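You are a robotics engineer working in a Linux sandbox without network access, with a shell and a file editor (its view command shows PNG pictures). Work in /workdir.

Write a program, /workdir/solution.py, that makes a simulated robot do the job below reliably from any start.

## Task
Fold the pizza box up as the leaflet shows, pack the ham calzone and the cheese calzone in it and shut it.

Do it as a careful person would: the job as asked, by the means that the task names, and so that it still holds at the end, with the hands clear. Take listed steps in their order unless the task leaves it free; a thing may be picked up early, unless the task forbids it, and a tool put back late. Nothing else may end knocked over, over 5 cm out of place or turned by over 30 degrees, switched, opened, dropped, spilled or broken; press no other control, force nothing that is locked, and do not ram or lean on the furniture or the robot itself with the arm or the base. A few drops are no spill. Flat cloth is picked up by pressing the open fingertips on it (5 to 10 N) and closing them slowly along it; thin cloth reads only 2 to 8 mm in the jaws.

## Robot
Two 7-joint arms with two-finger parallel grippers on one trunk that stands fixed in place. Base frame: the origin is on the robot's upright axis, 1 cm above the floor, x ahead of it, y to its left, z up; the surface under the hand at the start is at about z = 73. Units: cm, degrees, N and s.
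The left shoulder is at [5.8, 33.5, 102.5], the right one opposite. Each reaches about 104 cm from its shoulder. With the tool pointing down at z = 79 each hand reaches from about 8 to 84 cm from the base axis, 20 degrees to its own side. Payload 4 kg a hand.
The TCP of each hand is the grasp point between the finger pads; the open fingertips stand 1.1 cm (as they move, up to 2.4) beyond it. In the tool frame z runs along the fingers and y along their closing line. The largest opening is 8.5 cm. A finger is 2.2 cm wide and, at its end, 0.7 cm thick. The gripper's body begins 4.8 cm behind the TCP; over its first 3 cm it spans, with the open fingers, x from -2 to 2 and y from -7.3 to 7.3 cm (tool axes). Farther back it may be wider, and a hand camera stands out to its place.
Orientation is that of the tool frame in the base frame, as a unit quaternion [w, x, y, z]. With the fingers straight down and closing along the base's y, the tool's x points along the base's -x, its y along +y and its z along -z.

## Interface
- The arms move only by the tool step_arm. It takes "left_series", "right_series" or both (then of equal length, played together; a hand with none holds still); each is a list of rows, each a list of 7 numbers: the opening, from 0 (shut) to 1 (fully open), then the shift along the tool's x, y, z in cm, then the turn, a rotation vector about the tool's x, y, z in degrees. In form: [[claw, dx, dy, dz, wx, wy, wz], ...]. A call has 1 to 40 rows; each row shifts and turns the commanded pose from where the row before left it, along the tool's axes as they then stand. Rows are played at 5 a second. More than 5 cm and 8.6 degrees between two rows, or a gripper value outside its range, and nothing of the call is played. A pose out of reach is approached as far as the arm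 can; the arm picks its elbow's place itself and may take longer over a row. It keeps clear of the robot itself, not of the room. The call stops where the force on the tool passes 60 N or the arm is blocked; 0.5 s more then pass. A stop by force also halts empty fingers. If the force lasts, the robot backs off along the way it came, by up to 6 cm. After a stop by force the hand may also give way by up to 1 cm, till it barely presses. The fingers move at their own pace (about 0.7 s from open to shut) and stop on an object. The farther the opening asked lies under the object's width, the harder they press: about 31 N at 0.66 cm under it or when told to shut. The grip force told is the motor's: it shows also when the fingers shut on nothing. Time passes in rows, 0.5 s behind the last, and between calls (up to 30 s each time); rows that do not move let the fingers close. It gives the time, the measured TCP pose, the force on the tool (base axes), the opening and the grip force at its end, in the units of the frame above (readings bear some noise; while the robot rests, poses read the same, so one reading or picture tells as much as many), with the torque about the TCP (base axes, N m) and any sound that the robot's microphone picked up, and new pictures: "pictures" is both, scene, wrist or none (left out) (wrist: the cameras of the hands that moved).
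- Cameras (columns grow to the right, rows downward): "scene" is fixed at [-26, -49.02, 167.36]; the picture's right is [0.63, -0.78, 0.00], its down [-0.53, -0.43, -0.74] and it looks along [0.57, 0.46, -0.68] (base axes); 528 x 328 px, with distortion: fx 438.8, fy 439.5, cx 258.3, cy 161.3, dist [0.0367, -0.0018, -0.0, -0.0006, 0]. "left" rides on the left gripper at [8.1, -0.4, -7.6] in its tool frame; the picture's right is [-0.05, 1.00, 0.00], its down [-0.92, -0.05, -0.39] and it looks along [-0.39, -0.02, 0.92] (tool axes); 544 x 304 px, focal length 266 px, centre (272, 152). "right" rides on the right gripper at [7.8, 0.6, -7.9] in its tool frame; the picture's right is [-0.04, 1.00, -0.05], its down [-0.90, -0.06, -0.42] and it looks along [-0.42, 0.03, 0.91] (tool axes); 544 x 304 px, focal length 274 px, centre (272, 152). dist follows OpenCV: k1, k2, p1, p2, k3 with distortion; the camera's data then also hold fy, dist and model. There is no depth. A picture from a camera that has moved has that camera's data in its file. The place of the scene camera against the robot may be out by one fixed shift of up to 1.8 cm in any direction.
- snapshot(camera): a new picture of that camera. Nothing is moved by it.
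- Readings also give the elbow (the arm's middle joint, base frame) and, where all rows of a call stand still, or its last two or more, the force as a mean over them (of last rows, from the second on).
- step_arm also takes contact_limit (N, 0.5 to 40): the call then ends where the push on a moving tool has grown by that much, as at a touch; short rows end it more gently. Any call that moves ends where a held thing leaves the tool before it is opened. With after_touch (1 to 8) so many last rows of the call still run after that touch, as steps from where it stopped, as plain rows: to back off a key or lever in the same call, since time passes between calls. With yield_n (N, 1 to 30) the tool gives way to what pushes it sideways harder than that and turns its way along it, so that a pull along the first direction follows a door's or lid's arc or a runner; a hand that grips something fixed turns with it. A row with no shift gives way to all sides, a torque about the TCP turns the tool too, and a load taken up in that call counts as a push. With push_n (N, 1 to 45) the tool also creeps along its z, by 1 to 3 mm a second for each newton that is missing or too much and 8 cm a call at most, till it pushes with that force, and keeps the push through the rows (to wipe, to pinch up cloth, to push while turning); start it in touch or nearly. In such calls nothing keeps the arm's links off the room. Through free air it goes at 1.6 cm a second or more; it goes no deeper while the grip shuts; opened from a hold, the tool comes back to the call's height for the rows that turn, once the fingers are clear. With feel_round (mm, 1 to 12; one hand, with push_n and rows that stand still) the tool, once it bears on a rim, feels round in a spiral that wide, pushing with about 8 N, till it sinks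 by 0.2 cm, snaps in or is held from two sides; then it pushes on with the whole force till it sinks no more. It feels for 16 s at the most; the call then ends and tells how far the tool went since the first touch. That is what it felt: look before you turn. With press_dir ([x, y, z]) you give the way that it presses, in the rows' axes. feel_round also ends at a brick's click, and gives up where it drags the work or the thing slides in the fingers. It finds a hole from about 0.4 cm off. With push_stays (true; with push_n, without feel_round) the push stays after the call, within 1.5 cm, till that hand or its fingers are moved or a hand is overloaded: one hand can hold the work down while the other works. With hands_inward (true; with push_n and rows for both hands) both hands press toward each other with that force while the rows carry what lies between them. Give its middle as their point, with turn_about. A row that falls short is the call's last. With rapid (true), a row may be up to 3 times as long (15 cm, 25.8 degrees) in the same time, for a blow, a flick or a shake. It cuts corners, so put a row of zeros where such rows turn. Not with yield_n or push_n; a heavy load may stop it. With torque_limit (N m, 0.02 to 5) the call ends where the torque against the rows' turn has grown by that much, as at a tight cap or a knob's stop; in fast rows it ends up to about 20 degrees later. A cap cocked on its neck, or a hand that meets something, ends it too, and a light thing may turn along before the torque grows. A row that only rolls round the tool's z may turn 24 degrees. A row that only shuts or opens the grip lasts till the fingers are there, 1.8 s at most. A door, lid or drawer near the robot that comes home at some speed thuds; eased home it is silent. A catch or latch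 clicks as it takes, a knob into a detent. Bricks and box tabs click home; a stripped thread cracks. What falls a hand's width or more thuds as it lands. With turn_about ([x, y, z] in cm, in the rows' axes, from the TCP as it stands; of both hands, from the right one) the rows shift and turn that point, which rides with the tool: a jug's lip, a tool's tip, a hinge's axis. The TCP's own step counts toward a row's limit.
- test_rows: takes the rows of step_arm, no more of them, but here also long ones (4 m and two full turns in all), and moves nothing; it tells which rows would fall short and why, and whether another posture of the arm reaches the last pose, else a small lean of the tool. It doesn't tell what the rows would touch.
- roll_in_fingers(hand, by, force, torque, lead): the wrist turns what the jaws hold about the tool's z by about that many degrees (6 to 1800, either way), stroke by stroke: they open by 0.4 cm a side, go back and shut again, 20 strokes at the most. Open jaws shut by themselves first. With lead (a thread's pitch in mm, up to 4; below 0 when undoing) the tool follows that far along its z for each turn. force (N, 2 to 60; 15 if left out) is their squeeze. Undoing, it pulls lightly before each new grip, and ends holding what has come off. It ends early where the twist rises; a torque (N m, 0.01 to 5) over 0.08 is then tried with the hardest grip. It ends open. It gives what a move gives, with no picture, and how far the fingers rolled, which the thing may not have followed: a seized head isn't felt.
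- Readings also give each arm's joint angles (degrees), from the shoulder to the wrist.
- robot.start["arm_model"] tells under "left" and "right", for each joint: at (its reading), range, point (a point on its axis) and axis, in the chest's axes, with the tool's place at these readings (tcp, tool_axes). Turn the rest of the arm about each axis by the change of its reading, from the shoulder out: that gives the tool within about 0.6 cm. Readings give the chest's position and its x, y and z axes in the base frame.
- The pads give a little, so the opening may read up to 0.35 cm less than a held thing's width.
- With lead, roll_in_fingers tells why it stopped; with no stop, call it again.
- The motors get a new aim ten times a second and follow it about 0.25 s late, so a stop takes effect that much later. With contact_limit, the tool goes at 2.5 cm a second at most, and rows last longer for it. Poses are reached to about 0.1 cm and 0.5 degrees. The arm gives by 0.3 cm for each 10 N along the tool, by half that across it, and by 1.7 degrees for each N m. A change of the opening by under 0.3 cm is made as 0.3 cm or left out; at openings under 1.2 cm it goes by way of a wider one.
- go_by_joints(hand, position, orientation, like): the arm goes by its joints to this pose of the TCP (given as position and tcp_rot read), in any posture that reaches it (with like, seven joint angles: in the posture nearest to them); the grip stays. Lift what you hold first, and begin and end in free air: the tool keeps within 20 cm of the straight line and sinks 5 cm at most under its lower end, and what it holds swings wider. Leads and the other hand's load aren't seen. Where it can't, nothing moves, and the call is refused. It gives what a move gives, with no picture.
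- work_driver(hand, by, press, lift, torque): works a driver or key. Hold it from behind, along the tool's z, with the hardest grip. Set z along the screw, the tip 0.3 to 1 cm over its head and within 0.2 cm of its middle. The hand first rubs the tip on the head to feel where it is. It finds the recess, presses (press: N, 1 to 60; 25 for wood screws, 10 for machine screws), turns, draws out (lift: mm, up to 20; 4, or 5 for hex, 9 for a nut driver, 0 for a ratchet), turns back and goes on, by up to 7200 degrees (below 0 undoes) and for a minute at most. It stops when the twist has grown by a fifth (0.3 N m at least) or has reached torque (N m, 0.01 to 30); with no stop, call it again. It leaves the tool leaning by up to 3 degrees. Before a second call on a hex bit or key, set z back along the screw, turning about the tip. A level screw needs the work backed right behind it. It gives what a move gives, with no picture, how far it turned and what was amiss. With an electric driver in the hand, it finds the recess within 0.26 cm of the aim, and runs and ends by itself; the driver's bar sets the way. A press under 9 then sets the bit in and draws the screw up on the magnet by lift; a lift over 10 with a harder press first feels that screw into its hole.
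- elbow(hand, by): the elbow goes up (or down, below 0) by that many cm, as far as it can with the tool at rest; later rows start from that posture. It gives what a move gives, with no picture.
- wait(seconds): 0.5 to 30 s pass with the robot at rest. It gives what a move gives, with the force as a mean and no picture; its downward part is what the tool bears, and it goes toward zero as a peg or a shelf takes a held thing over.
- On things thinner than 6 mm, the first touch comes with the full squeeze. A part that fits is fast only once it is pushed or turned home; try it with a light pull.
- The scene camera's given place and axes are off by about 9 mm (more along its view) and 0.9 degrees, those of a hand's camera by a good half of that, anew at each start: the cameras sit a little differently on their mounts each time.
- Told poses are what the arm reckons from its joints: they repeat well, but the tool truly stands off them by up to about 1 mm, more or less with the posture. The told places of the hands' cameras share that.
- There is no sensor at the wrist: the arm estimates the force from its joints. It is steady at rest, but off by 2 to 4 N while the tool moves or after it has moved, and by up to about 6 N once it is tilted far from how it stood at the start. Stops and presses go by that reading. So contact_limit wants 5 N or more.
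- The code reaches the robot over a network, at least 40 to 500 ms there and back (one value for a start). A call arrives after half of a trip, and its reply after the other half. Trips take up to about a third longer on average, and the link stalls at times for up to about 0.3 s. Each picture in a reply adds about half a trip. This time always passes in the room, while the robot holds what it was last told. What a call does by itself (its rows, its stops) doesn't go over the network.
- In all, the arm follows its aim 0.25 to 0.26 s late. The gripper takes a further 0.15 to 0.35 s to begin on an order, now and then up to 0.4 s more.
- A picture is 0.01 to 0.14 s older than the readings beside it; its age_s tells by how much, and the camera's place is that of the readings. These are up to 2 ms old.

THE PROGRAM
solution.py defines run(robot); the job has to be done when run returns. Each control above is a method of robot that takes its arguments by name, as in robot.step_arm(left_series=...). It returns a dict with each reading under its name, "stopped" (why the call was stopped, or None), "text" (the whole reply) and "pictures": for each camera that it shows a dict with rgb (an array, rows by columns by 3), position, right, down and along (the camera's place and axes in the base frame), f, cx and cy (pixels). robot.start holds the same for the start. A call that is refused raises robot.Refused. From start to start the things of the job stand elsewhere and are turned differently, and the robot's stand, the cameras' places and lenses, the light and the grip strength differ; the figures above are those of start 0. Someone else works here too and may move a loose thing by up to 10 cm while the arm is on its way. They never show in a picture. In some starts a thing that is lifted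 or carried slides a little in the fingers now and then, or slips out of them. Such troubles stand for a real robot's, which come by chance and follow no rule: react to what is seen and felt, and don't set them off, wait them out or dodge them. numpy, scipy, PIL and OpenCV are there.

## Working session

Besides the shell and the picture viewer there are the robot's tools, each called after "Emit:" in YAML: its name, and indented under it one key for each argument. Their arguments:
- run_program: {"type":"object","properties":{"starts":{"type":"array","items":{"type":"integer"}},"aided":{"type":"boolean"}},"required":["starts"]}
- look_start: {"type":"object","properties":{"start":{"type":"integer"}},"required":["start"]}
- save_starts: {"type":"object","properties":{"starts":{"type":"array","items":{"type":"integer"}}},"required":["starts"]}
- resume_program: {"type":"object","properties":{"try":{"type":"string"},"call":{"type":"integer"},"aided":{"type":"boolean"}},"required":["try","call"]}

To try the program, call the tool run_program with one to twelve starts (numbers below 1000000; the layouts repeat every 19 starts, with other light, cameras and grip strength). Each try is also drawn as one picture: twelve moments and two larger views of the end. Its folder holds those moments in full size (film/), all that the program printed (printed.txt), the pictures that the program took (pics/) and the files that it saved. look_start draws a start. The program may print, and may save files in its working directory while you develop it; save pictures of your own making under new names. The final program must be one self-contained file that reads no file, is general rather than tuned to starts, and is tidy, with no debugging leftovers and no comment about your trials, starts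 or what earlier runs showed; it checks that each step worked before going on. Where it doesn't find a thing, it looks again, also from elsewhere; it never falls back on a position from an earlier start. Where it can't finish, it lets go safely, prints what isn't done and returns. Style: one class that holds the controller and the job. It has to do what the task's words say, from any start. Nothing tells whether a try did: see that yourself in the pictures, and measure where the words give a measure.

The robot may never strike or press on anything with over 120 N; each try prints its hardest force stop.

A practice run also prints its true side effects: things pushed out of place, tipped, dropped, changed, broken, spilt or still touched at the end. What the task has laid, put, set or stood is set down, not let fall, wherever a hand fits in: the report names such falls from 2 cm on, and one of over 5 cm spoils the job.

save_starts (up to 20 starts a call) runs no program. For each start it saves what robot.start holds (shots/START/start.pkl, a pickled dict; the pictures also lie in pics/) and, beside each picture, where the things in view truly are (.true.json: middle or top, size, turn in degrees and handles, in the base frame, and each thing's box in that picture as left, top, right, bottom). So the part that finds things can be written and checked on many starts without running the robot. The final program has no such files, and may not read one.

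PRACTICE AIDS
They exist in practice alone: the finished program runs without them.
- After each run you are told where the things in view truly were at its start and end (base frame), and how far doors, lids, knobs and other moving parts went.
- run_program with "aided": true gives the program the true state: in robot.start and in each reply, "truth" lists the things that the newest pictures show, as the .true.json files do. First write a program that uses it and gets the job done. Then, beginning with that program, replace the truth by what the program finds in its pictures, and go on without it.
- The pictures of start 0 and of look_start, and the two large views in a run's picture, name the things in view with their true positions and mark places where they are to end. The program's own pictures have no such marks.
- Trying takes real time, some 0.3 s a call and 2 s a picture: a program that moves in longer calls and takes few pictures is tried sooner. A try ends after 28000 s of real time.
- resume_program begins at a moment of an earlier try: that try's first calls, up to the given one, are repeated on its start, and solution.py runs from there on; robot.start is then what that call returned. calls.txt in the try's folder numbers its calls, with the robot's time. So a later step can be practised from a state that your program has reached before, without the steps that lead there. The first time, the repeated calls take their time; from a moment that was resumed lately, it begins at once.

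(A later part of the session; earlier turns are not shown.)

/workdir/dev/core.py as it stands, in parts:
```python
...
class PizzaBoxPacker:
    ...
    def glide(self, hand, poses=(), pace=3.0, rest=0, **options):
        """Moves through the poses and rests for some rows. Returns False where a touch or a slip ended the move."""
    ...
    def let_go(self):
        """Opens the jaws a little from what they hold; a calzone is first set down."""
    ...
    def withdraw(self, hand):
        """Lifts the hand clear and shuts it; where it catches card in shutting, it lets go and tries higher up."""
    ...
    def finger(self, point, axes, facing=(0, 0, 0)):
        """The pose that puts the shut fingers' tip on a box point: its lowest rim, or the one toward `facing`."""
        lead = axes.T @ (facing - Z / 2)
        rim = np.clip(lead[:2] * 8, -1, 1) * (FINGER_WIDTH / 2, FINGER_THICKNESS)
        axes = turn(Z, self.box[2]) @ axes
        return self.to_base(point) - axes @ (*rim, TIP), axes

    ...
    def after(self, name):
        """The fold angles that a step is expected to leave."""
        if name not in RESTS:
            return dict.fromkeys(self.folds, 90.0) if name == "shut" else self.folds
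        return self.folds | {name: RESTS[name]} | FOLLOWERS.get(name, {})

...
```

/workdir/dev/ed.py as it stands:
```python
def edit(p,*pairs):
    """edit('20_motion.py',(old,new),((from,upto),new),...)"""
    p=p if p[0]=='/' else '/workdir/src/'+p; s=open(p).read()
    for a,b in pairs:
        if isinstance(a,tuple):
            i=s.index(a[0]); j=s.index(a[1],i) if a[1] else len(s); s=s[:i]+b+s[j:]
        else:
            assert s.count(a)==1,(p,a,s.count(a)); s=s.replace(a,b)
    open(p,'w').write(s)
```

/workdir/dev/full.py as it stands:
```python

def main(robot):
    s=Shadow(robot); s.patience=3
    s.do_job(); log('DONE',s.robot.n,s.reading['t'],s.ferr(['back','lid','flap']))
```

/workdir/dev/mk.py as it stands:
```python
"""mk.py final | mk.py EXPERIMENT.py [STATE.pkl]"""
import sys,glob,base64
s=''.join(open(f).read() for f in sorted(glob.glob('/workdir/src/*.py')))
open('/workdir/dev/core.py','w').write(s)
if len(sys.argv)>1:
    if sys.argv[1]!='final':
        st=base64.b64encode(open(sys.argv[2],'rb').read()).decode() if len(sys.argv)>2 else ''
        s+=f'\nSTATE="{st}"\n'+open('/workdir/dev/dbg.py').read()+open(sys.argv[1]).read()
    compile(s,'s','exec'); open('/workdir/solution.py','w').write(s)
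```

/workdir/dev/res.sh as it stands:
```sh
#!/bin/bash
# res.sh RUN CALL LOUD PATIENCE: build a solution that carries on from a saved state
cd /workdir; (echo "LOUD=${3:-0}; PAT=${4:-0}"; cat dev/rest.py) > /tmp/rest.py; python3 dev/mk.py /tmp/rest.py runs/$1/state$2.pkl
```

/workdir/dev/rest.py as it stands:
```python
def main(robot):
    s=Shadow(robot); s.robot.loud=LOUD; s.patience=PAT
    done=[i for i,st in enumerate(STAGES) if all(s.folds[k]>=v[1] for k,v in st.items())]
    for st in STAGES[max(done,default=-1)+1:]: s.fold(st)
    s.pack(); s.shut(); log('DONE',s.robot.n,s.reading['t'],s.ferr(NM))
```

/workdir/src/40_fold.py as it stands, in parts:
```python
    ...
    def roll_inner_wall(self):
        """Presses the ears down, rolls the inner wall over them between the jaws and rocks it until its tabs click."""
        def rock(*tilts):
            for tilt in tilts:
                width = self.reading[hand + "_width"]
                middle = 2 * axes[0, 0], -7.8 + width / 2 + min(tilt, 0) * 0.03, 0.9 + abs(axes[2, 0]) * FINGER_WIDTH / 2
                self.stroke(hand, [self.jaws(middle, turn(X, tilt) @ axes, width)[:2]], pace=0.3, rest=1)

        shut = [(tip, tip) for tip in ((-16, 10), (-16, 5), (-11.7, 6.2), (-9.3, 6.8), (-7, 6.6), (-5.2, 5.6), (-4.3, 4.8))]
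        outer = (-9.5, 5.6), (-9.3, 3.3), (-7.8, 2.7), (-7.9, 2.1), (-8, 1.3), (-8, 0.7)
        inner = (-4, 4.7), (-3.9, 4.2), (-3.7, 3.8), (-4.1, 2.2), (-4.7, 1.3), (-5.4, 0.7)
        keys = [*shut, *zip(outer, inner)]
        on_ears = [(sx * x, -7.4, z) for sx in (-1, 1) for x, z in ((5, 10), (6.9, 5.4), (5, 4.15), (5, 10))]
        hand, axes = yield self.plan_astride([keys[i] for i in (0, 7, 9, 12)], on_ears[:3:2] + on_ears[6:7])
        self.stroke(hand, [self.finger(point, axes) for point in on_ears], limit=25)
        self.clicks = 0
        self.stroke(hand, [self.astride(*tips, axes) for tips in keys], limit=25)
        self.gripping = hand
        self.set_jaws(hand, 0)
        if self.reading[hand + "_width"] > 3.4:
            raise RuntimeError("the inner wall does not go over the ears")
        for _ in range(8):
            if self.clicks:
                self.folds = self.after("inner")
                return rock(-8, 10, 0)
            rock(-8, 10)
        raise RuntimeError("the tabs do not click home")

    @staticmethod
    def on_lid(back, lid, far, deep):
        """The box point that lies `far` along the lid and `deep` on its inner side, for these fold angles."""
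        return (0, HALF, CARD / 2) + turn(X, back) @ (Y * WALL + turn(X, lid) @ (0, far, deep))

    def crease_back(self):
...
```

Emit:
resume_program:
  try: "079_start59"
  call: 172
  aided: true

```text
start 59: the program ran to its end; ended at 567 s after 31 calls; force stops 0; side effects: none; picture: runs/081_start59/film.png
truly, at the start (base frame, cm): pizza box middle [58.3, 17.5, 74.7], turned -109.0 degrees; ham calzone middle [48.3, -8.0, 76.8], turned -142.0 degrees; pizza box inside top [58.4, 17.5, 74.8], turned -109.0 degrees; cheese calzone middle [58.7, -5.4, 76.8], turned -125.0 degrees; baking board middle [54.5, -6.0, 75.0], turned 84.0 degrees; pizza box front wall middle [49.0, 20.7, 74.7], turned to -0.0 degrees (shut 90.0, open 0.0); pizza box wall top middle [46.6, 21.5, 74.7], turned to -0.0 degrees (shut 90.0, open 0.0); pizza box right side middle [55.1, 8.3, 74.7], turned to 0.0 degrees (shut 90.0, open 0.0); pizza box inner wall middle [44.3, 22.3, 74.7], turned to -0.0 degrees (shut 90.0, open 0.0); pizza box right back ear middle [64.3, 5.1, 74.7], turned to 0.0 degrees (shut 90.0, open 0.0); pizza box left front ear middle [52.0, 30.1, 74.7], turned to -0.0 degrees (shut 90.0, open 0.0); pizza box right front ear middle [45.6, 11.5, 74.7], turned to -0.0 degrees (shut 90.0, open 0.0); pizza box left side middle [61.5, 26.8, 74.7], turned to 0.0 degrees (shut 90.0, open 0.0); pizza box right lid wing middle [73.8, 2.9, 74.7], turned to 0.0 degrees (shut 90.0, open 0.0); pizza box back wall middle [67.6, 14.4, 74.7], turned to -0.0 degrees (shut 90.0, open 0.0); pizza box left back ear middle [70.7, 23.6, 74.7], turned to 0.0 degrees (shut 90.0, open 0.0)
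truly, at the end (base frame, cm): pizza box middle [64.7, 10.8, 74.7], turned -98.0 degrees; ham calzone middle [48.3, -8.0, 76.8], turned -142.0 degrees; pizza box inside top [64.9, 10.8, 74.8], turned -98.0 degrees; cheese calzone middle [58.7, -5.4, 76.8], turned -125.0 degrees; pizza box right back ear middle [71.6, 4.6, 76.8], turned to 81.0 degrees (shut 90.0, open 0.0); pizza box left back ear middle [72.9, 15.0, 76.8], turned to 84.3 degrees (shut 90.0, open 0.0); pizza box right side middle [63.7, 3.2, 76.8], turned to 90.1 degrees (shut 90.0, open 0.0); pizza box back wall middle [74.4, 9.5, 74.7], turned to 0.0 degrees (shut 90.0, open 0.0); pizza box left side middle [65.7, 18.4, 76.8], turned to 90.1 degrees (shut 90.0, open 0.0); pizza box wall top middle [57.4, 11.8, 79.0], turned to 81.9 degrees (shut 90.0, open 0.0); pizza box inner wall middle [57.8, 11.7, 77.0], turned to 97.1 degrees (shut 90.0, open 0.0); pizza box front wall middle [57.1, 11.8, 76.8], turned to 89.4 degrees (shut 90.0, open 0.0); pizza box left front ear middle [58.1, 16.7, 76.8], turned to 89.6 degrees (shut 90.0, open 0.0); pizza box lid middle [83.7, 8.3, 74.7], turned to -0.0 degrees (shut 90.0, open 0.0); pizza box right lid wing middle [82.8, -0.5, 74.7], turned to 0.0 degrees (shut 90.0, open 0.0); pizza box left lid wing middle [85.1, 17.0, 74.7], turned to 0.0 degrees (shut 90.0, open 0.0)
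truly, parts that move: pizza box front wall turns from 90 (shut) to 0 (open) degrees: -0 at the start, -0 to 90.6 on the way, 89.4 at the end; pizza box wall top turns from 90 (shut) to 0 (open) degrees: -0 at the start, -0 to 97.5 on the way, 81.9 at the end; pizza box right side turns from 90 (shut) to 0 (open) degrees: 0 at the start, 0 to 160.4 on the way, 90.1 at the end; pizza box inner wall turns from 90 (shut) to 0 (open) degrees: -0 at the start, -2.6 to 106.8 on the way, 97.1 at the end; pizza box right back ear turns from 90 (shut) to 0 (open) degrees: 0 at the start, -77.3 to 148.9 on the way, 81 at the end; pizza box left front ear turns from 90 (shut) to 0 (open) degrees: -0 at the start, -77.1 to 153.7 on the way, 89.6 at the end; pizza box right front ear turns from 90 (shut) to 0 (open) degrees: -0 at the start, -76.1 to 151.4 on the way, 89.5 at the end; pizza box left side turns from 90 (shut) to 0 (open) degrees: 0 at the start, 0 to 160.4 on the way, 90.1 at the end
```

```bash
cd /workdir; cut -c1-200 runs/081_start59/log.txt; cat dev/feas3.py; dev/res.sh 079_start61 171 1 1; sed -i 's/for st in STAGES\[max(done,default=-1)+1:\]: s.fold(st)/s.fold(STAGES[4]); return/' solution.py
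```

```text
173 roll_inner_wall  r c5.0 lean 12 26
174 go_b t=491.8 l[1.  4.5 8.8] F[2 0 0] gaps 15.7/15.7/23.0 15.7/15.7/23.0 #  
175 snap t=None  #  
176 step t=496.0 l[0.8 4.6 1.6] F[4 0 0]  #  
177 step t=497.9 l[0.7 4.5 0.7] F[ 2 -5 33]  #  
178 step t=499.1 l[0.7 4.5 0.7] F[ 3 -1 37]  #  
179 go_b t=503.0 r[-6.  -7.4 10.1] F[-1  0  2] gaps 23.8/1.3/1.3 23.8/6.8/6.8 #  
180 snap t=None  #  
181 snap t=None  #  
182 step t=513.4 r[ 0.2 -7.4 10.1] F[-1 -1  0]  # LS=88 FW=28 
183 step t=521.0 r[ 4.1 -7.5 10.2] F[ 1 -2  1]  # RS=89 
184 step t=529.7 r[  1.9 -10.3   6.8] F[-2 -2  2]  # LS=86 RS=86 LFE=85 RFE=85 FW=57 WT=49 IW=2 
185 step t=539.0 r[ 1.9 -6.6  1.1] F[0 0 3] w2.67 g2  # LS=90 RS=90 LFE=91 RFE=90 FW=90 WT=97 IW=56 {'stopped': 'stopped in row 40 (right hand): the held thing left the tool; the commanded pose is now
186 step t=539.9 r[ 1.9 -6.6  1.1] F[-2  1  4] w2.67 g1  #  
187 step t=541.4 r[ 1.9 -7.   1.1] F[ 2 -6  7] w1.93 g23  # WT=79 IW=86 
188 step t=542.5 r[ 1.9 -7.6  1. ] F[ 3 -7  4] w1.32 g23  # WT=73 IW=107 
189 step t=544.0 r[ 1.9 -7.2  1. ] F[-4  3  0] w1.4 g23  #  
190 step t=545.4 r[ 1.9 -7.6  1. ] F[ 0 -6  2] w1.32 g24  # WT=80 IW=101 {'heard': 'click, click'}
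191 step t=546.9 r[ 1.9 -7.2  1. ] F[-4  1 -2] w1.45 g23  # LFE=90 
192 step t=548.4 r[ 2.  -7.6  0.9] F[ 1 -8  2] w1.27 g23  #  
193 step t=549.9 r[ 1.9 -7.2  1. ] F[-3  1  0] w1.4 g23  # IW=99 
194 step t=551.1 r[ 1.9 -7.4  1. ] F[-1 -7  4] w0.93 g24  # WT=82 
195 step t=553.4 r[ 1.9 -7.4  1. ] F[ 0 -2  2] w2.52 g0  # IW=97 
196 step t=554.9 r[ 1.9 -7.4  8. ] F[-1  0  1] w2.52 g0  #  
197 step t=556.8 l[0.5 4.2 1.6] F[4 0 2]  #  
198 step t=557.8 r[ 2.  -7.3 12. ] F[-1 -1  1] w2.52 g0  #  
199 step t=560.1 r[ 2.  -7.3 12. ] F[-1 -1  1]  #  
200 step t=561.4 l[0.5 4.3 8. ] F[5 3 1]  #  
201 go_b t=563.9 r[ 21.8 -16.   31.6] F[-1  1  2] gaps 4.4/4.4/27.5 14.1/14.1/31.8 #  
202 go_b t=566.5 l[ 0.1  7.5 22.3] F[4 0 1] gaps 27.6/15.2/15.2 32.0/15.6/15.6 #  
203 snap t=None  #  
  inspect 203 0.72 err[-0.1  0.  -0.2] WT=90/82 IW=90/97
"""dry run from the survey states of runs: feas3.py RUN..."""
from off import *
from feas2 import Dry
for r in sys.argv[1:]:
    f=min(glob.glob(f'/workdir/runs/{r}/state*.pkl'),key=lambda f:int(f.split('state')[-1][:-4]))
    s=Dry.__new__(Dry); s.__dict__.update(pickle.load(open(f,'rb')))
    s.reading=pickle.load(open(min(glob.glob(f'/workdir/runs/{r}/view*.pkl'),key=lambda f:int(f.split('view')[-1][:-4])),'rb'))[0]
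    i=int(r.split('start')[1]); s.o=f'{i} L{i%19} {s.box.round().astype(int)}'; t=time.time(); T=s.T
    try:
        for st in STAGES: s.fold(st); s.o+=' |'
        s.packed=[]; s.berths=list(BERTHS); s.loose=[SimpleNamespace(place=np.array([*T[k]['centre'][:2],s.table+1]),yaw=T[k]['yaw']) for k in ('ham calzone','cheese calzone')]
        s.o+=' PACK'
        for k in range(2):
            s.make_reachable(['pack'],['shut']); p=s.plan_packing(); s.perform((x for x in [p]),p)
            if k==0: s.loose=[c for c in s.loose if c is not p.calzone]; s.berths=[b for b in BERTHS if b[0]!=p.berth[0]]
        s.o+=' |'; s.make_reachable(['shut'],[]); s.perform(s.step('shut'))
    except RuntimeError as e: s.o+=str(e)
    print(s.o,f'{time.time()-t:.0f}s',flush=True)
```

Emit:
resume_program:
  try: "079_start61"
  call: 171
  aided: true

```text
start 61: the program ran to its end; ended at 581 s after 29 calls; force stops 0; side effects: none; picture: runs/082_start61/film.png
truly, at the start (base frame, cm): pizza box middle [68.7, 12.4, 74.7], turned 25.0 degrees; ham calzone middle [62.6, -11.3, 76.9], turned 115.0 degrees; pizza box inside top [68.7, 12.6, 74.9], turned 25.0 degrees; cheese calzone middle [70.9, -16.0, 76.9], turned 75.0 degrees; baking board middle [67.6, -14.4, 75.1], turned 79.0 degrees; pizza box left back ear middle [55.7, 17.2, 74.7], turned to 0.0 degrees (shut 90.0, open 0.0); pizza box left lid wing middle [52.6, 26.3, 74.7], turned to 0.0 degrees (shut 90.0, open 0.0); pizza box left side middle [59.8, 8.3, 74.7], turned to 0.0 degrees (shut 90.0, open 0.0); pizza box left front ear middle [64.0, -0.8, 74.7], turned to -0.0 degrees (shut 90.0, open 0.0); pizza box back wall middle [64.6, 21.3, 74.7], turned to -0.0 degrees (shut 90.0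, open 0.0); pizza box lid middle [60.7, 29.8, 74.7], turned to -0.0 degrees (shut 90.0, open 0.0); pizza box lid flap middle [57.0, 37.8, 74.7], turned to 0.0 degrees (shut 90.0, open 0.0); pizza box inner wall middle [74.9, -1.0, 74.7], turned to 0.0 degrees (shut 90.0, open 0.0); pizza box wall top middle [73.9, 1.2, 74.7], turned to -0.0 degrees (shut 90.0, open 0.0); pizza box front wall middle [72.8, 3.5, 74.7], turned to -0.0 degrees (shut 90.0, open 0.0); pizza box right lid wing middle [68.6, 33.7, 74.7], turned to 0.0 degrees (shut 90.0, open 0.0)
truly, at the end (base frame, cm): pizza box middle [64.6, 16.0, 74.8], turned 44.0 degrees; ham calzone middle [62.6, -11.3, 76.9], turned 115.0 degrees; pizza box inside top [64.5, 16.1, 74.9], turned 44.0 degrees; cheese calzone middle [70.9, -16.0, 76.9], turned 75.0 degrees; baking board middle [67.6, -14.4, 75.1], turned 79.0 degrees; pizza box left back ear middle [55.4, 17.8, 76.9], turned to 79.8 degrees (shut 90.0, open 0.0); pizza box left side middle [59.1, 10.6, 76.9], turned to 90.7 degrees (shut 90.0, open 0.0); pizza box wall top middle [69.7, 10.7, 79.1], turned to 80.8 degrees (shut 90.0, open 0.0); pizza box front wall middle [70.0, 10.5, 76.9], turned to 89.4 degrees (shut 90.0, open 0.0); pizza box right back ear middle [63.0, 25.1, 76.9], turned to 83.9 degrees (shut 90.0, open 0.0); pizza box inner wall middle [69.5, 11.0, 77.0], turned to 98.1 degrees (shut 90.0, open 0.0); pizza box back wall middle [57.7, 23.0, 74.8], turned to 0.0 degrees (shut 90.0, open 0.0); pizza box lid middle [51.2, 29.6, 74.8], turned to -0.1 degrees (shut 90.0, open 0.0); pizza box left lid wing middle [44.7, 23.6, 74.8], turned to -0.0 degrees (shut 90.0, open 0.0); pizza box right side middle [70.1, 21.3, 76.9], turned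 to 88.7 degrees (shut 90.0, open 0.0); pizza box right front ear middle [73.3, 14.2, 77.0], turned to 89.5 degrees (shut 90.0, open 0.0)
truly, parts that move: pizza box left back ear turns from 90 (shut) to 0 (open) degrees: 0 at the start, -77.8 to 146.8 on the way, 79.8 at the end; pizza box left lid wing turns from 90 (shut) to 0 (open) degrees: 0 at the start, 0 to 0 on the way, -0 at the end; pizza box left side turns from 90 (shut) to 0 (open) degrees: 0 at the start, 0 to 160.6 on the way, 90.7 at the end; pizza box left front ear turns from 90 (shut) to 0 (open) degrees: -0 at the start, -77.8 to 146.3 on the way, 89.6 at the end; pizza box back wall turns from 90 (shut) to 0 (open) degrees: -0 at the start, -0 to 0.1 on the way, 0 at the end; pizza box lid turns from 90 (shut) to 0 (open) degrees: -0 at the start, -0.1 to -0 on the way, -0.1 at the end; pizza box lid flap turns from 90 (shut) to 0 (open) degrees: 0 at the start, 0 to 0 on the way, 0 at the end; pizza box inner wall turns from 90 (shut) to 0 (open) degrees: 0 at the start, -0.6 to 107.6 on the way, 98.1 at the end
```

```bash
cd /workdir; cut -c1-200 runs/$(ls runs | tail -1)/log.txt
```

```text
172 roll_inner_wall  r c3.9 lean 24 26
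173 go_b t=505.1 l[-1.1  4.3  8.8] F[-1  2  2] gaps 12.7/12.7/30.7 12.7/12.7/40.5 #  
174 snap t=None  #  
175 step t=509.4 l[-1.1  4.1  1.6] F[0 1 2]  #  
176 step t=511.3 l[-1.2  4.3  0.7] F[-1  5 36]  #  
177 go_b t=514.0 r[-3.9 -7.4 10.4] F[ 1 -1  1] gaps 33.6/8.1/8.1 42.5/23.2/23.2 #  
178 snap t=None  #  
179 snap t=None  #  
180 step t=524.0 r[ 1.7 -7.3 10.7] F[ 1  1 -1]  # LS=88 FW=33 
181 step t=531.9 r[ 6.1 -7.4 10.8] F[1 0 0]  # RS=83 
182 step t=541.4 r[ -1.7 -13.1   6.3] F[1 0 1]  # FW=41 
183 step t=550.8 r[-1.7 -5.8  3.7] F[ 1 -1  5] w4.04 g1  # LS=90 RS=91 LFE=96 RFE=97 FW=91 WT=91 IW=14 
184 step t=553.5 r[-1.7 -6.4  1.5] F[2 2 1] w2.76 g2  # LFE=91 RFE=92 WT=97 IW=53 {'stopped': 'stopped in row 6 (right hand): the held thing left the tool; the commanded pose is now the'}
185 step t=555.0 r[-1.7 -6.8  1.5] F[2 1 4] w2.6 g1  # LFE=90 RFE=90 FW=88 IW=60 
186 step t=556.9 r[-1.7 -7.3  1.6] F[ 2 -1  5] w0.92 g30  # RS=88 WT=73 IW=108 
187 step t=558.4 r[-1.7 -7.4  1.6] F[3 3 0] w1.2 g30  # FW=91 WT=80 IW=101 {'heard': 'click, click'}
188 step t=559.9 r[-1.8 -7.1  1.5] F[2 5 2] w1.36 g30  # WT=78 
189 step t=561.4 r[-1.8 -7.4  1.5] F[4 1 0] w1.2 g30  # WT=80 
190 step t=562.9 r[-1.8 -7.1  1.4] F[1 6 2] w1.36 g29  # WT=79 
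191 step t=564.2 r[-1.8 -7.3  1.4] F[ 4  1 -1] w0.96 g30  # WT=81 
192 step t=565.8 r[-1.8 -7.3  1.5] F[1 0 0] w2.52 g0  # IW=98 
193 step t=567.3 r[-1.9 -7.4  8.2] F[1 0 0] w2.52 g0  #  
194 step t=569.0 l[-1.1  4.5  1.5] F[-1  2  0]  #  
195 step t=570.9 r[-1.7 -7.6 12.2] F[1 1 0] w2.52 g0  #  
196 step t=572.6 r[-1.8 -7.6 12.2] F[ 2 -1  0]  #  
197 step t=573.9 l[-1.1  4.5  8.1] F[0 1 0]  #  
198 go_b t=578.0 r[-19.5 -15.9  11.5] F[2 1 0] gaps 6.1/6.1/21.3 20.3/20.3/30.6 #  
199 go_b t=580.9 l[-3.  11.8 22.2] F[0 1 0] gaps 21.4/17.0/17.0 30.7/17.0/17.0 #  
200 snap t=None  #  
  inspect 200 0.74 err[0.1 0.1 0.1] WT=90/81 IW=90/98
```

```bash
cd /workdir; cat > /tmp/e.py <<'E'
from ed import edit
edit('40_fold.py',('''        for _ in range(8):
            if self.clicks:
                self.folds = self.after("inner")
                return rock(-8, 10, 0)
            rock(-8, 10)
        raise RuntimeError("the tabs do not click home")
''','''        for _ in range(8):
            rock(-8, 10)
            if self.clicks:
                break
        else:
            raise RuntimeError("the tabs do not click home")
        self.folds = self.after("inner")
        rock(-8, 10, 0)
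        self.let_go()
        self.withdraw(hand)
        self.glide(hand, [self.finger((0, -7.3, high), axes) for high in (7, 3.3)], pace=0.4, contact_limit=28)
'''))
E
dev/py /tmp/e.py; python3 dev/mk.py dev/full.py
```

```text
(no output)
```

Emit:
run_program:
  starts: [58,60,62,63,64,65,66,67,68,69,70,72]
  aided: true

```text
start 58: the program ran to its end; ended at 1240 s after 470 calls; force stops 0; side effects: none; picture: runs/083_start58/film.png
truly, at the start (base frame, cm): pizza box middle [63.3, 31.0, 73.4], turned -72.0 degrees; ham calzone middle [56.0, 1.9, 75.5], turned -35.0 degrees; pizza box inside top [63.4, 31.1, 73.5], turned -72.0 degrees; cheese calzone middle [64.3, 7.3, 75.5], turned 64.0 degrees; pizza box left front ear middle [50.7, 37.3, 73.4], turned to -0.0 degrees (shut 90.0, open 0.0); pizza box left side middle [60.3, 40.4, 73.4], turned to 0.0 degrees (shut 90.0, open 0.0); pizza box front wall middle [53.9, 28.0, 73.4], turned to -0.0 degrees (shut 90.0, open 0.0); pizza box wall top middle [51.5, 27.3, 73.4], turned to 0.0 degrees (shut 90.0, open 0.0); pizza box inner wall middle [49.2, 26.6, 73.4], turned to 0.0 degrees (shut 90.0, open 0.0); pizza box left back ear middle [69.6, 43.3, 73.4], turned to 0.0 degrees (shut 90.0, open 0.0); pizza box right front ear middle [56.7, 18.6, 73.4], turned to -0.0 degrees (shut 90.0, open 0.0); pizza box back wall middle [72.6, 34.0, 73.4], turned to -0.0 degrees (shut 90.0, open 0.0); pizza box right side middle [66.2, 21.6, 73.4], turned to 0.0 degrees (shut 90.0, open 0.0); pizza box right back ear middle [75.5, 24.6, 73.4], turned to 0.0 degrees (shut 90.0, open 0.0); pizza box left lid wing middle [79.1, 45.3, 73.4], turned to 0.0 degrees (shut 90.0, open 0.0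); pizza box lid middle [81.5, 36.8, 73.4], turned to 0.0 degrees (shut 90.0, open 0.0)
truly, at the end (base frame, cm): pizza box inside top [58.2, 30.9, 73.5], turned 158.0 degrees; pizza box lid middle [58.0, 30.4, 77.7], turned to 92.6 degrees (shut 90.0, open 0.0); pizza box wall top middle [61.0, 37.9, 77.7], turned to 94.8 degrees (shut 90.0, open 0.0); pizza box right lid wing middle [51.4, 33.3, 76.1], turned to 89.3 degrees (shut 90.0, open 0.0); pizza box right side middle [51.2, 33.9, 75.6], turned to 89.8 degrees (shut 90.0, open 0.0); baking board middle [61.3, 4.3, 73.8], turned -79.0 degrees; pizza box lid flap middle [60.7, 37.1, 76.1], turned to 86.7 degrees (shut 90.0, open 0.0); pizza box back wall middle [55.4, 23.8, 75.6], turned to 87.0 degrees (shut 90.0, open 0.0); pizza box left lid wing middle [64.9, 27.9, 76.1], turned to 87.5 degrees (shut 90.0, open 0.0); pizza box inner wall middle [60.9, 37.5, 75.5], turned to 84.2 degrees (shut 90.0, open 0.0); pizza box front wall middle [61.2, 38.2, 75.6], turned to 89.4 degrees (shut 90.0, open 0.0); pizza box left side middle [65.4, 28.2, 75.6], turned to 90.0 degrees (shut 90.0, open 0.0)
truly, parts that move: pizza box left front ear turns from 90 (shut) to 0 (open) degrees: -0 at the start, -78.9 to 153.5 on the way, 89.5 at the end; pizza box left side turns from 90 (shut) to 0 (open) degrees: 0 at the start, 0 to 161 on the way, 90 at the end; pizza box front wall turns from 90 (shut) to 0 (open) degrees: -0 at the start, -0 to 90.7 on the way, 89.4 at the end; pizza box wall top turns from 90 (shut) to 0 (open) degrees: 0 at the start, 0 to 97.7 on the way, 94.8 at the end; pizza box inner wall turns from 90 (shut) to 0 (open) degrees: 0 at the start, 0 to 110.7 on the way, 84.2 at the end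; pizza box left back ear turns from 90 (shut) to 0 (open) degrees: 0 at the start, -78.9 to 156.6 on the way, 89.3 at the end; pizza box right front ear turns from 90 (shut) to 0 (open) degrees: -0 at the start, -65.4 to 154 on the way, 89.5 at the end; pizza box back wall turns from 90 (shut) to 0 (open) degrees: -0 at the start, -0.1 to 90.6 on the way, 87 at the end

start 60: the program ran to its end; ended at 1115 s after 423 calls; force stops 0; side effects: none; picture: runs/083_start60/film.png
truly, at the start (base frame, cm): pizza box middle [55.8, 29.1, 73.8], turned -25.0 degrees; ham calzone middle [76.3, 6.2, 75.9], turned -60.0 degrees; pizza box inside top [55.8, 29.2, 74.0], turned -25.0 degrees; cheese calzone middle [83.7, 8.6, 75.9], turned -70.0 degrees; pizza box left back ear middle [50.9, 42.0, 73.8], turned to 0.0 degrees (shut 90.0, open 0.0); pizza box back wall middle [59.9, 38.0, 73.8], turned to -0.0 degrees (shut 90.0, open 0.0); pizza box left side middle [46.8, 33.2, 73.8], turned to 0.0 degrees (shut 90.0, open 0.0); pizza box left lid wing middle [55.8, 50.4, 73.8], turned to 0.0 degrees (shut 90.0, open 0.0); pizza box lid middle [63.7, 46.5, 73.8], turned to 0.0 degrees (shut 90.0, open 0.0); pizza box right back ear middle [68.7, 33.9, 73.8], turned to 0.0 degrees (shut 90.0, open 0.0); pizza box left front ear middle [42.7, 24.0, 73.8], turned to -0.0 degrees (shut 90.0, open 0.0); pizza box right side middle [64.7, 25.0, 73.8], turned to 0.0 degrees (shut 90.0, open 0.0); pizza box right lid wing middle [71.9, 43.0, 73.8], turned to 0.0 degrees (shut 90.0, open 0.0); pizza box front wall middle [51.7, 20.1, 73.8], turned to -0.0 degrees (shut 90.0, open 0.0); pizza box lid flap middle [67.4, 54.5, 73.8], turned to 0.0 degrees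 (shut 90.0, open 0.0); pizza box wall top middle [50.6, 17.9, 73.8], turned to 0.0 degrees (shut 90.0, open 0.0)
truly, at the end (base frame, cm): pizza box middle [57.9, 8.4, 73.8], turned 105.0 degrees; ham calzone middle [57.8, 5.3, 75.3], turned 17.0 degrees; pizza box inside top [57.7, 8.4, 74.0], turned 105.0 degrees; cheese calzone middle [56.7, 11.0, 75.3], turned 15.0 degrees; pizza box lid flap middle [43.4, 4.6, 91.6], turned to 54.7 degrees (shut 90.0, open 0.0); pizza box lid middle [45.0, 5.0, 83.6], turned to 22.9 degrees (shut 90.0, open 0.0); pizza box left lid wing middle [48.3, -1.6, 84.4], turned to 88.4 degrees (shut 90.0, open 0.0); pizza box right lid wing middle [44.5, 12.4, 84.4], turned to 86.8 degrees (shut 90.0, open 0.0); pizza box left back ear middle [52.0, 1.5, 76.0], turned to 86.5 degrees (shut 90.0, open 0.0); pizza box right back ear middle [49.3, 11.5, 76.0], turned to 86.1 degrees (shut 90.0, open 0.0); pizza box back wall middle [49.0, 6.1, 75.4], turned to 45.4 degrees (shut 90.0, open 0.0); pizza box left side middle [59.9, 1.1, 76.0], turned to 90.3 degrees (shut 90.0, open 0.0); pizza box right side middle [55.9, 15.8, 76.0], turned to 89.8 degrees (shut 90.0, open 0.0); pizza box wall top middle [65.0, 10.3, 78.1], turned to 94.2 degrees (shut 90.0, open 0.0); pizza box inner wall middle [64.6, 10.2, 76.0], turned to 84.9 degrees (shut 90.0, open 0.0); pizza box front wall middle [65.3, 10.4, 76.0], turned to 89.4 degrees (shut 90.0, open 0.0)
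truly, parts that move: pizza box left back ear turns from 90 (shut) to 0 (open) degrees: 0 at the start, -70.6 to 156.8 on the way, 86.5 at the end; pizza box back wall turns from 90 (shut) to 0 (open) degrees: -0 at the start, -0.4 to 90.6 on the way, 45.4 at the end; pizza box left side turns from 90 (shut) to 0 (open) degrees: 0 at the start, 0 to 158.5 on the way, 90.3 at the end; pizza box left lid wing turns from 90 (shut) to 0 (open) degrees: 0 at the start, 0 to 160.4 on the way, 88.4 at the end; pizza box lid turns from 90 (shut) to 0 (open) degrees: 0 at the start, -19.8 to 49.3 on the way, 22.9 at the end; pizza box right back ear turns from 90 (shut) to 0 (open) degrees: 0 at the start, -75.3 to 157.5 on the way, 86.1 at the end; pizza box left front ear turns from 90 (shut) to 0 (open) degrees: -0 at the start, -70.6 to 153.2 on the way, 89.6 at the end; pizza box right side turns from 90 (shut) to 0 (open) degrees: 0 at the start, 0 to 159.9 on the way, 89.8 at the end

start 62: the program ran to its end; ended at 1194 s after 424 calls; force stops 0; side effects: none; picture: runs/083_start62/film.png
truly, at the start (base frame, cm): pizza box middle [57.9, 16.2, 74.8], turned 1.0 degrees; ham calzone middle [57.4, -10.8, 76.9], turned 21.0 degrees; pizza box inside top [57.9, 16.4, 75.0], turned 1.0 degrees; cheese calzone middle [68.7, -9.7, 76.9], turned 48.0 degrees; pizza box left back ear middle [47.9, 25.8, 74.8], turned to 0.0 degrees (shut 90.0, open 0.0); pizza box left side middle [48.1, 16.0, 74.8], turned to 0.0 degrees (shut 90.0, open 0.0); pizza box back wall middle [57.7, 26.0, 74.8], turned to -0.0 degrees (shut 90.0, open 0.0); pizza box left lid wing middle [48.6, 35.4, 74.8], turned to 0.0 degrees (shut 90.0, open 0.0); pizza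 box lid middle [57.5, 35.3, 74.8], turned to 0.0 degrees (shut 90.0, open 0.0); pizza box left front ear middle [48.3, 6.0, 74.8], turned to -0.0 degrees (shut 90.0, open 0.0); pizza box right back ear middle [67.4, 26.2, 74.8], turned to 0.0 degrees (shut 90.0, open 0.0); pizza box front wall middle [58.1, 6.4, 74.8], turned to -0.0 degrees (shut 90.0, open 0.0); pizza box right side middle [67.7, 16.4, 74.8], turned to 0.0 degrees (shut 90.0, open 0.0); pizza box wall top middle [58.1, 3.9, 74.8], turned to 0.0 degrees (shut 90.0, open 0.0); pizza box right lid wing middle [66.3, 35.8, 74.8], turned to 0.0 degrees (shut 90.0, open 0.0); pizza box lid flap middle [57.3, 44.2, 74.8], turned to 0.0 degrees (shut 90.0, open 0.0)
truly, at the end (base frame, cm): pizza box middle [61.0, 9.2, 74.8], turned 14.0 degrees; ham calzone middle [63.6, 10.5, 76.2], turned 104.0 degrees; pizza box inside top [61.0, 9.3, 75.0], turned 14.0 degrees; cheese calzone middle [57.9, 8.8, 76.2], turned 104.0 degrees; pizza box wall top middle [62.8, 2.0, 79.1], turned to 94.5 degrees (shut 90.0, open 0.0); pizza box lid middle [60.8, 9.9, 79.1], turned to 93.4 degrees (shut 90.0, open 0.0); pizza box lid flap middle [62.6, 2.8, 77.3], turned to 86.0 degrees (shut 90.0, open 0.0); pizza box front wall middle [62.9, 1.7, 77.0], turned to 89.3 degrees (shut 90.0, open 0.0); pizza box inner wall middle [62.7, 2.4, 76.9], turned to 84.5 degrees (shut 90.0, open 0.0); pizza box left lid wing middle [53.9, 7.9, 77.4], turned to 88.3 degrees (shut 90.0, open 0.0); pizza box left side middle [53.6, 7.3, 77.0], turned to 90.1 degrees (shut 90.0, open 0.0); pizza box right lid wing middle [67.9, 11.3, 77.4], turned to 89.8 degrees (shut 90.0, open 0.0); pizza box right side middle [68.4, 11.0, 77.0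], turned to 89.9 degrees (shut 90.0, open 0.0); pizza box left back ear middle [54.2, 15.0, 77.0], turned to 89.3 degrees (shut 90.0, open 0.0); pizza box back wall middle [59.1, 16.7, 77.0], turned to 87.1 degrees (shut 90.0, open 0.0); pizza box right back ear middle [64.3, 17.5, 77.0], turned to 89.3 degrees (shut 90.0, open 0.0)
truly, parts that move: pizza box left back ear turns from 90 (shut) to 0 (open) degrees: 0 at the start, -78 to 157.6 on the way, 89.3 at the end; pizza box left side turns from 90 (shut) to 0 (open) degrees: 0 at the start, 0 to 160.6 on the way, 90.1 at the end; pizza box back wall turns from 90 (shut) to 0 (open) degrees: -0 at the start, -0.1 to 90.6 on the way, 87.1 at the end; pizza box left lid wing turns from 90 (shut) to 0 (open) degrees: 0 at the start, 0 to 160.1 on the way, 88.3 at the end; pizza box lid turns from 90 (shut) to 0 (open) degrees: 0 at the start, -21.9 to 93.4 on the way, 93.4 at the end; pizza box left front ear turns from 90 (shut) to 0 (open) degrees: -0 at the start, -78 to 158.5 on the way, 89.5 at the end; pizza box right back ear turns from 90 (shut) to 0 (open) degrees: 0 at the start, -75.1 to 154.1 on the way, 89.3 at the end; pizza box front wall turns from 90 (shut) to 0 (open) degrees: -0 at the start, -0 to 90.7 on the way, 89.3 at the end

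start 63: the program ran to its end; ended at 1146 s after 415 calls; force stops 0; side effects: pizza box lid is still touched; picture: runs/083_start63/film.png
truly, at the start (base frame, cm): pizza box middle [43.0, 18.3, 75.0], turned -45.0 degrees; ham calzone middle [51.7, -8.1, 77.2], turned 126.0 degrees; pizza box inside top [43.1, 18.5, 75.2], turned -45.0 degrees; cheese calzone middle [41.5, -10.2, 77.2], turned 56.0 degrees; baking board middle [46.7, -8.9, 75.4], turned -88.0 degrees; pizza box left lid wing middle [50.5, 38.3, 75.0], turned to 0.0 degrees (shut 90.0, open 0.0); pizza box left back ear middle [43.0, 32.2, 75.0], turned to 0.0 degrees (shut 90.0, open 0.0); pizza box lid middle [56.5, 31.8, 75.0], turned to 0.0 degrees (shut 90.0, open 0.0); pizza box back wall middle [49.9, 25.3, 75.0], turned to -0.0 degrees (shut 90.0, open 0.0); pizza box right front ear middle [42.8, 4.3, 75.0], turned to -0.0 degrees (shut 90.0, open 0.0); pizza box lid flap middle [62.8, 38.1, 75.0], turned to 0.0 degrees (shut 90.0, open 0.0); pizza box right lid wing middle [62.9, 25.8, 75.0], turned to 0.0 degrees (shut 90.0, open 0.0); pizza box left side middle [36.0, 25.3, 75.0], turned to 0.0 degrees (shut 90.0, open 0.0); pizza box right back ear middle [56.8, 18.3, 75.0], turned to 0.0 degrees (shut 90.0, open 0.0); pizza box inner wall middle [32.5, 7.9, 75.0], turned to 0.0 degrees (shut 90.0, open 0.0); pizza box right side middle [49.9, 11.4, 75.0], turned to 0.0 degrees (shut 90.0, open 0.0)
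truly, at the end (base frame, cm): pizza box middle [40.7, 12.5, 75.0], turned -86.0 degrees; ham calzone middle [41.3, 9.6, 76.5], turned -176.0 degrees; pizza box lid flap middle [34.3, 12.0, 81.0], turned to 87.1 degrees (shut 90.0, open 0.0); pizza box wall top middle [33.4, 12.0, 79.3], turned to 94.7 degrees (shut 90.0, open 0.0); pizza box lid middle [41.7, 12.6, 81.0], turned to 81.2 degrees (shut 90.0, open 0.0); pizza box inner wall middle [33.8, 12.0, 77.2], turned to 84.3 degrees (shut 90.0, open 0.0); pizza box front wall middle [33.1, 12.0, 77.2], turned to 89.3 degrees (shut 90.0, open 0.0); pizza box right lid wing middle [41.6, 5.3, 79.5], turned to 88.7 degrees (shut 90.0, open 0.0); pizza box left lid wing middle [40.6, 19.7, 79.5], turned to 89.7 degrees (shut 90.0, open 0.0); pizza box right side middle [41.3, 4.9, 77.2], turned to 90.0 degrees (shut 90.0, open 0.0); pizza box left side middle [40.2, 20.2, 77.2], turned to 90.1 degrees (shut 90.0, open 0.0); pizza box back wall middle [48.5, 13.1, 77.2], turned to 85.6 degrees (shut 90.0, open 0.0); baking board middle [46.7, -8.9, 75.4], turned -88.0 degrees; box leaflet middle [84.5, 17.6, 88.2], turned -85.0 degrees
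truly, parts that move: pizza box left lid wing turns from 90 (shut) to 0 (open) degrees: 0 at the start, 0 to 162.6 on the way, 89.7 at the end; pizza box left back ear turns from 90 (shut) to 0 (open) degrees: 0 at the start, -78.1 to 159.1 on the way, 89.3 at the end; pizza box lid turns from 90 (shut) to 0 (open) degrees: 0 at the start, -13.8 to 81.2 on the way, 81.2 at the end; pizza box back wall turns from 90 (shut) to 0 (open) degrees: -0 at the start, -0.1 to 90.6 on the way, 85.6 at the end; pizza box right front ear turns from 90 (shut) to 0 (open) degrees: -0 at the start, -77.7 to 153.7 on the way, 89.5 at the end; pizza box lid flap turns from 90 (shut) to 0 (open) degrees: 0 at the start, 0 to 108.8 on the way, 87.1 at the end; pizza box right lid wing turns from 90 (shut) to 0 (open) degrees: 0 at the start, 0 to 161.6 on the way, 88.7 at the end; pizza box left side turns from 90 (shut) to 0 (open) degrees: 0 at the start, 0 to 161.1 on the way, 90.1 at the end

start 64: the program ran to its end; ended at 1301 s after 437 calls; force stops 0; side effects: none; picture: runs/083_start64/film.png
truly, at the start (base frame, cm): pizza box middle [39.6, 21.5, 73.2], turned 8.0 degrees; ham calzone middle [32.0, -9.4, 75.3], turned 131.0 degrees; pizza box inside top [39.5, 21.7, 73.4], turned 8.0 degrees; cheese calzone middle [38.2, -5.9, 75.3], turned -63.0 degrees; pizza box right lid wing middle [45.7, 41.9, 73.2], turned to 0.0 degrees (shut 90.0, open 0.0); pizza box right back ear middle [47.9, 32.5, 73.2], turned to 0.0 degrees (shut 90.0, open 0.0); pizza box lid middle [36.9, 40.4, 73.2], turned to 0.0 degrees (shut 90.0, open 0.0); pizza box back wall middle [38.2, 31.2, 73.2], turned to -0.0 degrees (shut 90.0, open 0.0); baking board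 middle [35.6, -6.9, 73.5], turned -93.0 degrees; pizza box right side middle [49.3, 22.8, 73.2], turned to 0.0 degrees (shut 90.0, open 0.0); pizza box lid flap middle [35.7, 49.2, 73.2], turned to 0.0 degrees (shut 90.0, open 0.0); pizza box inner wall middle [41.6, 6.9, 73.2], turned to 0.0 degrees (shut 90.0, open 0.0); pizza box wall top middle [41.3, 9.3, 73.2], turned to 0.0 degrees (shut 90.0, open 0.0); pizza box right front ear middle [50.6, 12.9, 73.2], turned to -0.0 degrees (shut 90.0, open 0.0); pizza box left lid wing middle [28.2, 39.5, 73.2], turned to 0.0 degrees (shut 90.0, open 0.0); box leaflet middle [74.4, 22.2, 86.3], turned -96.0 degrees
truly, at the end (base frame, cm): pizza box middle [35.0, 24.2, 73.2], turned 48.0 degrees; ham calzone middle [36.6, 26.7, 74.6], turned 137.0 degrees; pizza box inside top [34.8, 24.3, 73.4], turned 48.0 degrees; cheese calzone middle [32.8, 22.3, 74.6], turned -42.0 degrees; pizza box wall top middle [40.4, 19.2, 77.6], turned to 85.0 degrees (shut 90.0, open 0.0); pizza box lid flap middle [21.7, 36.0, 89.6], turned to 58.2 degrees (shut 90.0, open 0.0); pizza box inner wall middle [40.2, 19.5, 75.5], turned to 94.0 degrees (shut 90.0, open 0.0); pizza box front wall middle [40.7, 19.0, 75.4], turned to 89.3 degrees (shut 90.0, open 0.0); pizza box left lid wing middle [20.0, 27.8, 83.1], turned to 87.4 degrees (shut 90.0, open 0.0); pizza box left side middle [29.8, 18.5, 75.4], turned to 89.6 degrees (shut 90.0, open 0.0); pizza box right lid wing middle [29.7, 38.6, 83.1], turned to 88.8 degrees (shut 90.0, open 0.0); pizza box right side middle [40.1, 29.9, 75.4], turned to 90.1 degrees (shut 90.0, open 0.0); pizza box lid middle [23.9, 34.0, 82.0], turned to 19.9 degrees (shut 90.0, open 0.0); pizza box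 left back ear middle [25.9, 25.3, 75.4], turned to 85.0 degrees (shut 90.0, open 0.0); pizza box right back ear middle [32.9, 33.1, 75.4], turned to 85.6 degrees (shut 90.0, open 0.0); pizza box back wall middle [28.0, 30.4, 74.6], turned to 38.3 degrees (shut 90.0, open 0.0)
truly, parts that move: pizza box right lid wing turns from 90 (shut) to 0 (open) degrees: 0 at the start, 0 to 160.7 on the way, 88.8 at the end; pizza box right back ear turns from 90 (shut) to 0 (open) degrees: 0 at the start, -78.2 to 155.9 on the way, 85.6 at the end; pizza box lid turns from 90 (shut) to 0 (open) degrees: 0 at the start, -22.6 to 47.9 on the way, 19.9 at the end; pizza box back wall turns from 90 (shut) to 0 (open) degrees: -0 at the start, -0.1 to 90.6 on the way, 38.3 at the end; pizza box right side turns from 90 (shut) to 0 (open) degrees: 0 at the start, 0 to 160.7 on the way, 90.1 at the end; pizza box lid flap turns from 90 (shut) to 0 (open) degrees: 0 at the start, 0 to 107.9 on the way, 58.2 at the end; pizza box inner wall turns from 90 (shut) to 0 (open) degrees: 0 at the start, -3.9 to 110.1 on the way, 94 at the end; pizza box wall top turns from 90 (shut) to 0 (open) degrees: 0 at the start, -0.2 to 97.7 on the way, 85 at the end

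start 65: the program ran to its end; ended at 1268 s after 414 calls; force stops 0; side effects: none; picture: runs/083_start65/film.png
truly, at the start (base frame, cm): pizza box middle [40.5, 12.3, 74.8], turned -89.0 degrees; ham calzone middle [53.9, -9.2, 77.0], turned 110.0 degrees; pizza box inside top [40.7, 12.3, 75.0], turned -89.0 degrees; cheese calzone middle [43.9, -10.2, 77.0], turned -165.0 degrees; pizza box left back ear middle [50.2, 22.2, 74.8], turned to 0.0 degrees (shut 90.0, open 0.0); pizza box back wall middle [50.4, 12.4, 74.8], turned to -0.0 degrees (shut 90.0, open 0.0); baking board middle [49.1, -10.7, 75.2], turned -89.0 degrees; pizza box left lid wing middle [59.8, 21.4, 74.8], turned to 0.0 degrees (shut 90.0, open 0.0); pizza box left side middle [40.4, 22.1, 74.8], turned to 0.0 degrees (shut 90.0, open 0.0); pizza box lid middle [59.7, 12.6, 74.8], turned to -0.0 degrees (shut 90.0, open 0.0); pizza box right back ear middle [50.4, 2.7, 74.8], turned to 0.0 degrees (shut 90.0, open 0.0); pizza box right lid wing middle [60.1, 3.7, 74.8], turned to 0.0 degrees (shut 90.0, open 0.0); pizza box lid flap middle [68.5, 12.7, 74.8], turned to 0.0 degrees (shut 90.0, open 0.0); pizza box right side middle [40.7, 2.5, 74.8], turned to 0.0 degrees (shut 90.0, open 0.0); pizza box left front ear middle [30.4, 22.0, 74.8], turned to -0.0 degrees (shut 90.0, open 0.0); pizza box front wall middle [30.7, 12.2, 74.8], turned to -0.0 degrees (shut 90.0, open 0.0)
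truly, at the end (base frame, cm): pizza box inside top [49.0, 11.2, 75.0], turned 80.0 degrees; pizza box lid middle [48.5, 11.3, 79.2], turned to 92.5 degrees (shut 90.0, open 0.0); pizza box left lid wing middle [47.5, 4.1, 77.6], turned to 87.6 degrees (shut 90.0, open 0.0); pizza box wall top middle [56.4, 10.0, 79.1], turned to 94.6 degrees (shut 90.0, open 0.0); pizza box back wall middle [41.5, 12.5, 77.0], turned to 87.0 degrees (shut 90.0, open 0.0); pizza box left side middle [47.9, 3.7, 77.0], turned to 90.2 degrees (shut 90.0, open 0.0); pizza box right lid wing middle [50.0, 18.4, 77.6], turned to 90.0 degrees (shut 90.0, open 0.0); pizza box lid flap middle [55.6, 10.1, 77.5], turned to 86.8 degrees (shut 90.0, open 0.0); pizza box right side middle [50.5, 18.7, 77.0], turned to 89.9 degrees (shut 90.0, open 0.0); pizza box inner wall middle [56.0, 10.0, 77.0], turned to 84.5 degrees (shut 90.0, open 0.0); pizza box front wall middle [56.7, 9.9, 77.0], turned to 89.3 degrees (shut 90.0, open 0.0); baking board middle [49.1, -10.7, 75.2], turned -89.0 degrees
truly, parts that move: pizza box left back ear turns from 90 (shut) to 0 (open) degrees: 0 at the start, -78.9 to 161.4 on the way, 89.3 at the end; pizza box back wall turns from 90 (shut) to 0 (open) degrees: -0 at the start, -0.1 to 90.6 on the way, 87 at the end; pizza box left lid wing turns from 90 (shut) to 0 (open) degrees: 0 at the start, 0 to 153.6 on the way, 87.6 at the end; pizza box left side turns from 90 (shut) to 0 (open) degrees: 0 at the start, 0 to 161.4 on the way, 90.2 at the end; pizza box lid turns from 90 (shut) to 0 (open) degrees: -0 at the start, -5.3 to 92.5 on the way, 92.5 at the end; pizza box right back ear turns from 90 (shut) to 0 (open) degrees: 0 at the start, -76.2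 to 156.6 on the way, 89.3 at the end; pizza box right lid wing turns from 90 (shut) to 0 (open) degrees: 0 at the start, 0 to 162.9 on the way, 90 at the end; pizza box lid flap turns from 90 (shut) to 0 (open) degrees: 0 at the start, 0 to 102.9 on the way, 86.8 at the end

start 66: the program ran to its end; ended at 1152 s after 405 calls; force stops 0; side effects: none; picture: runs/083_start66/film.png
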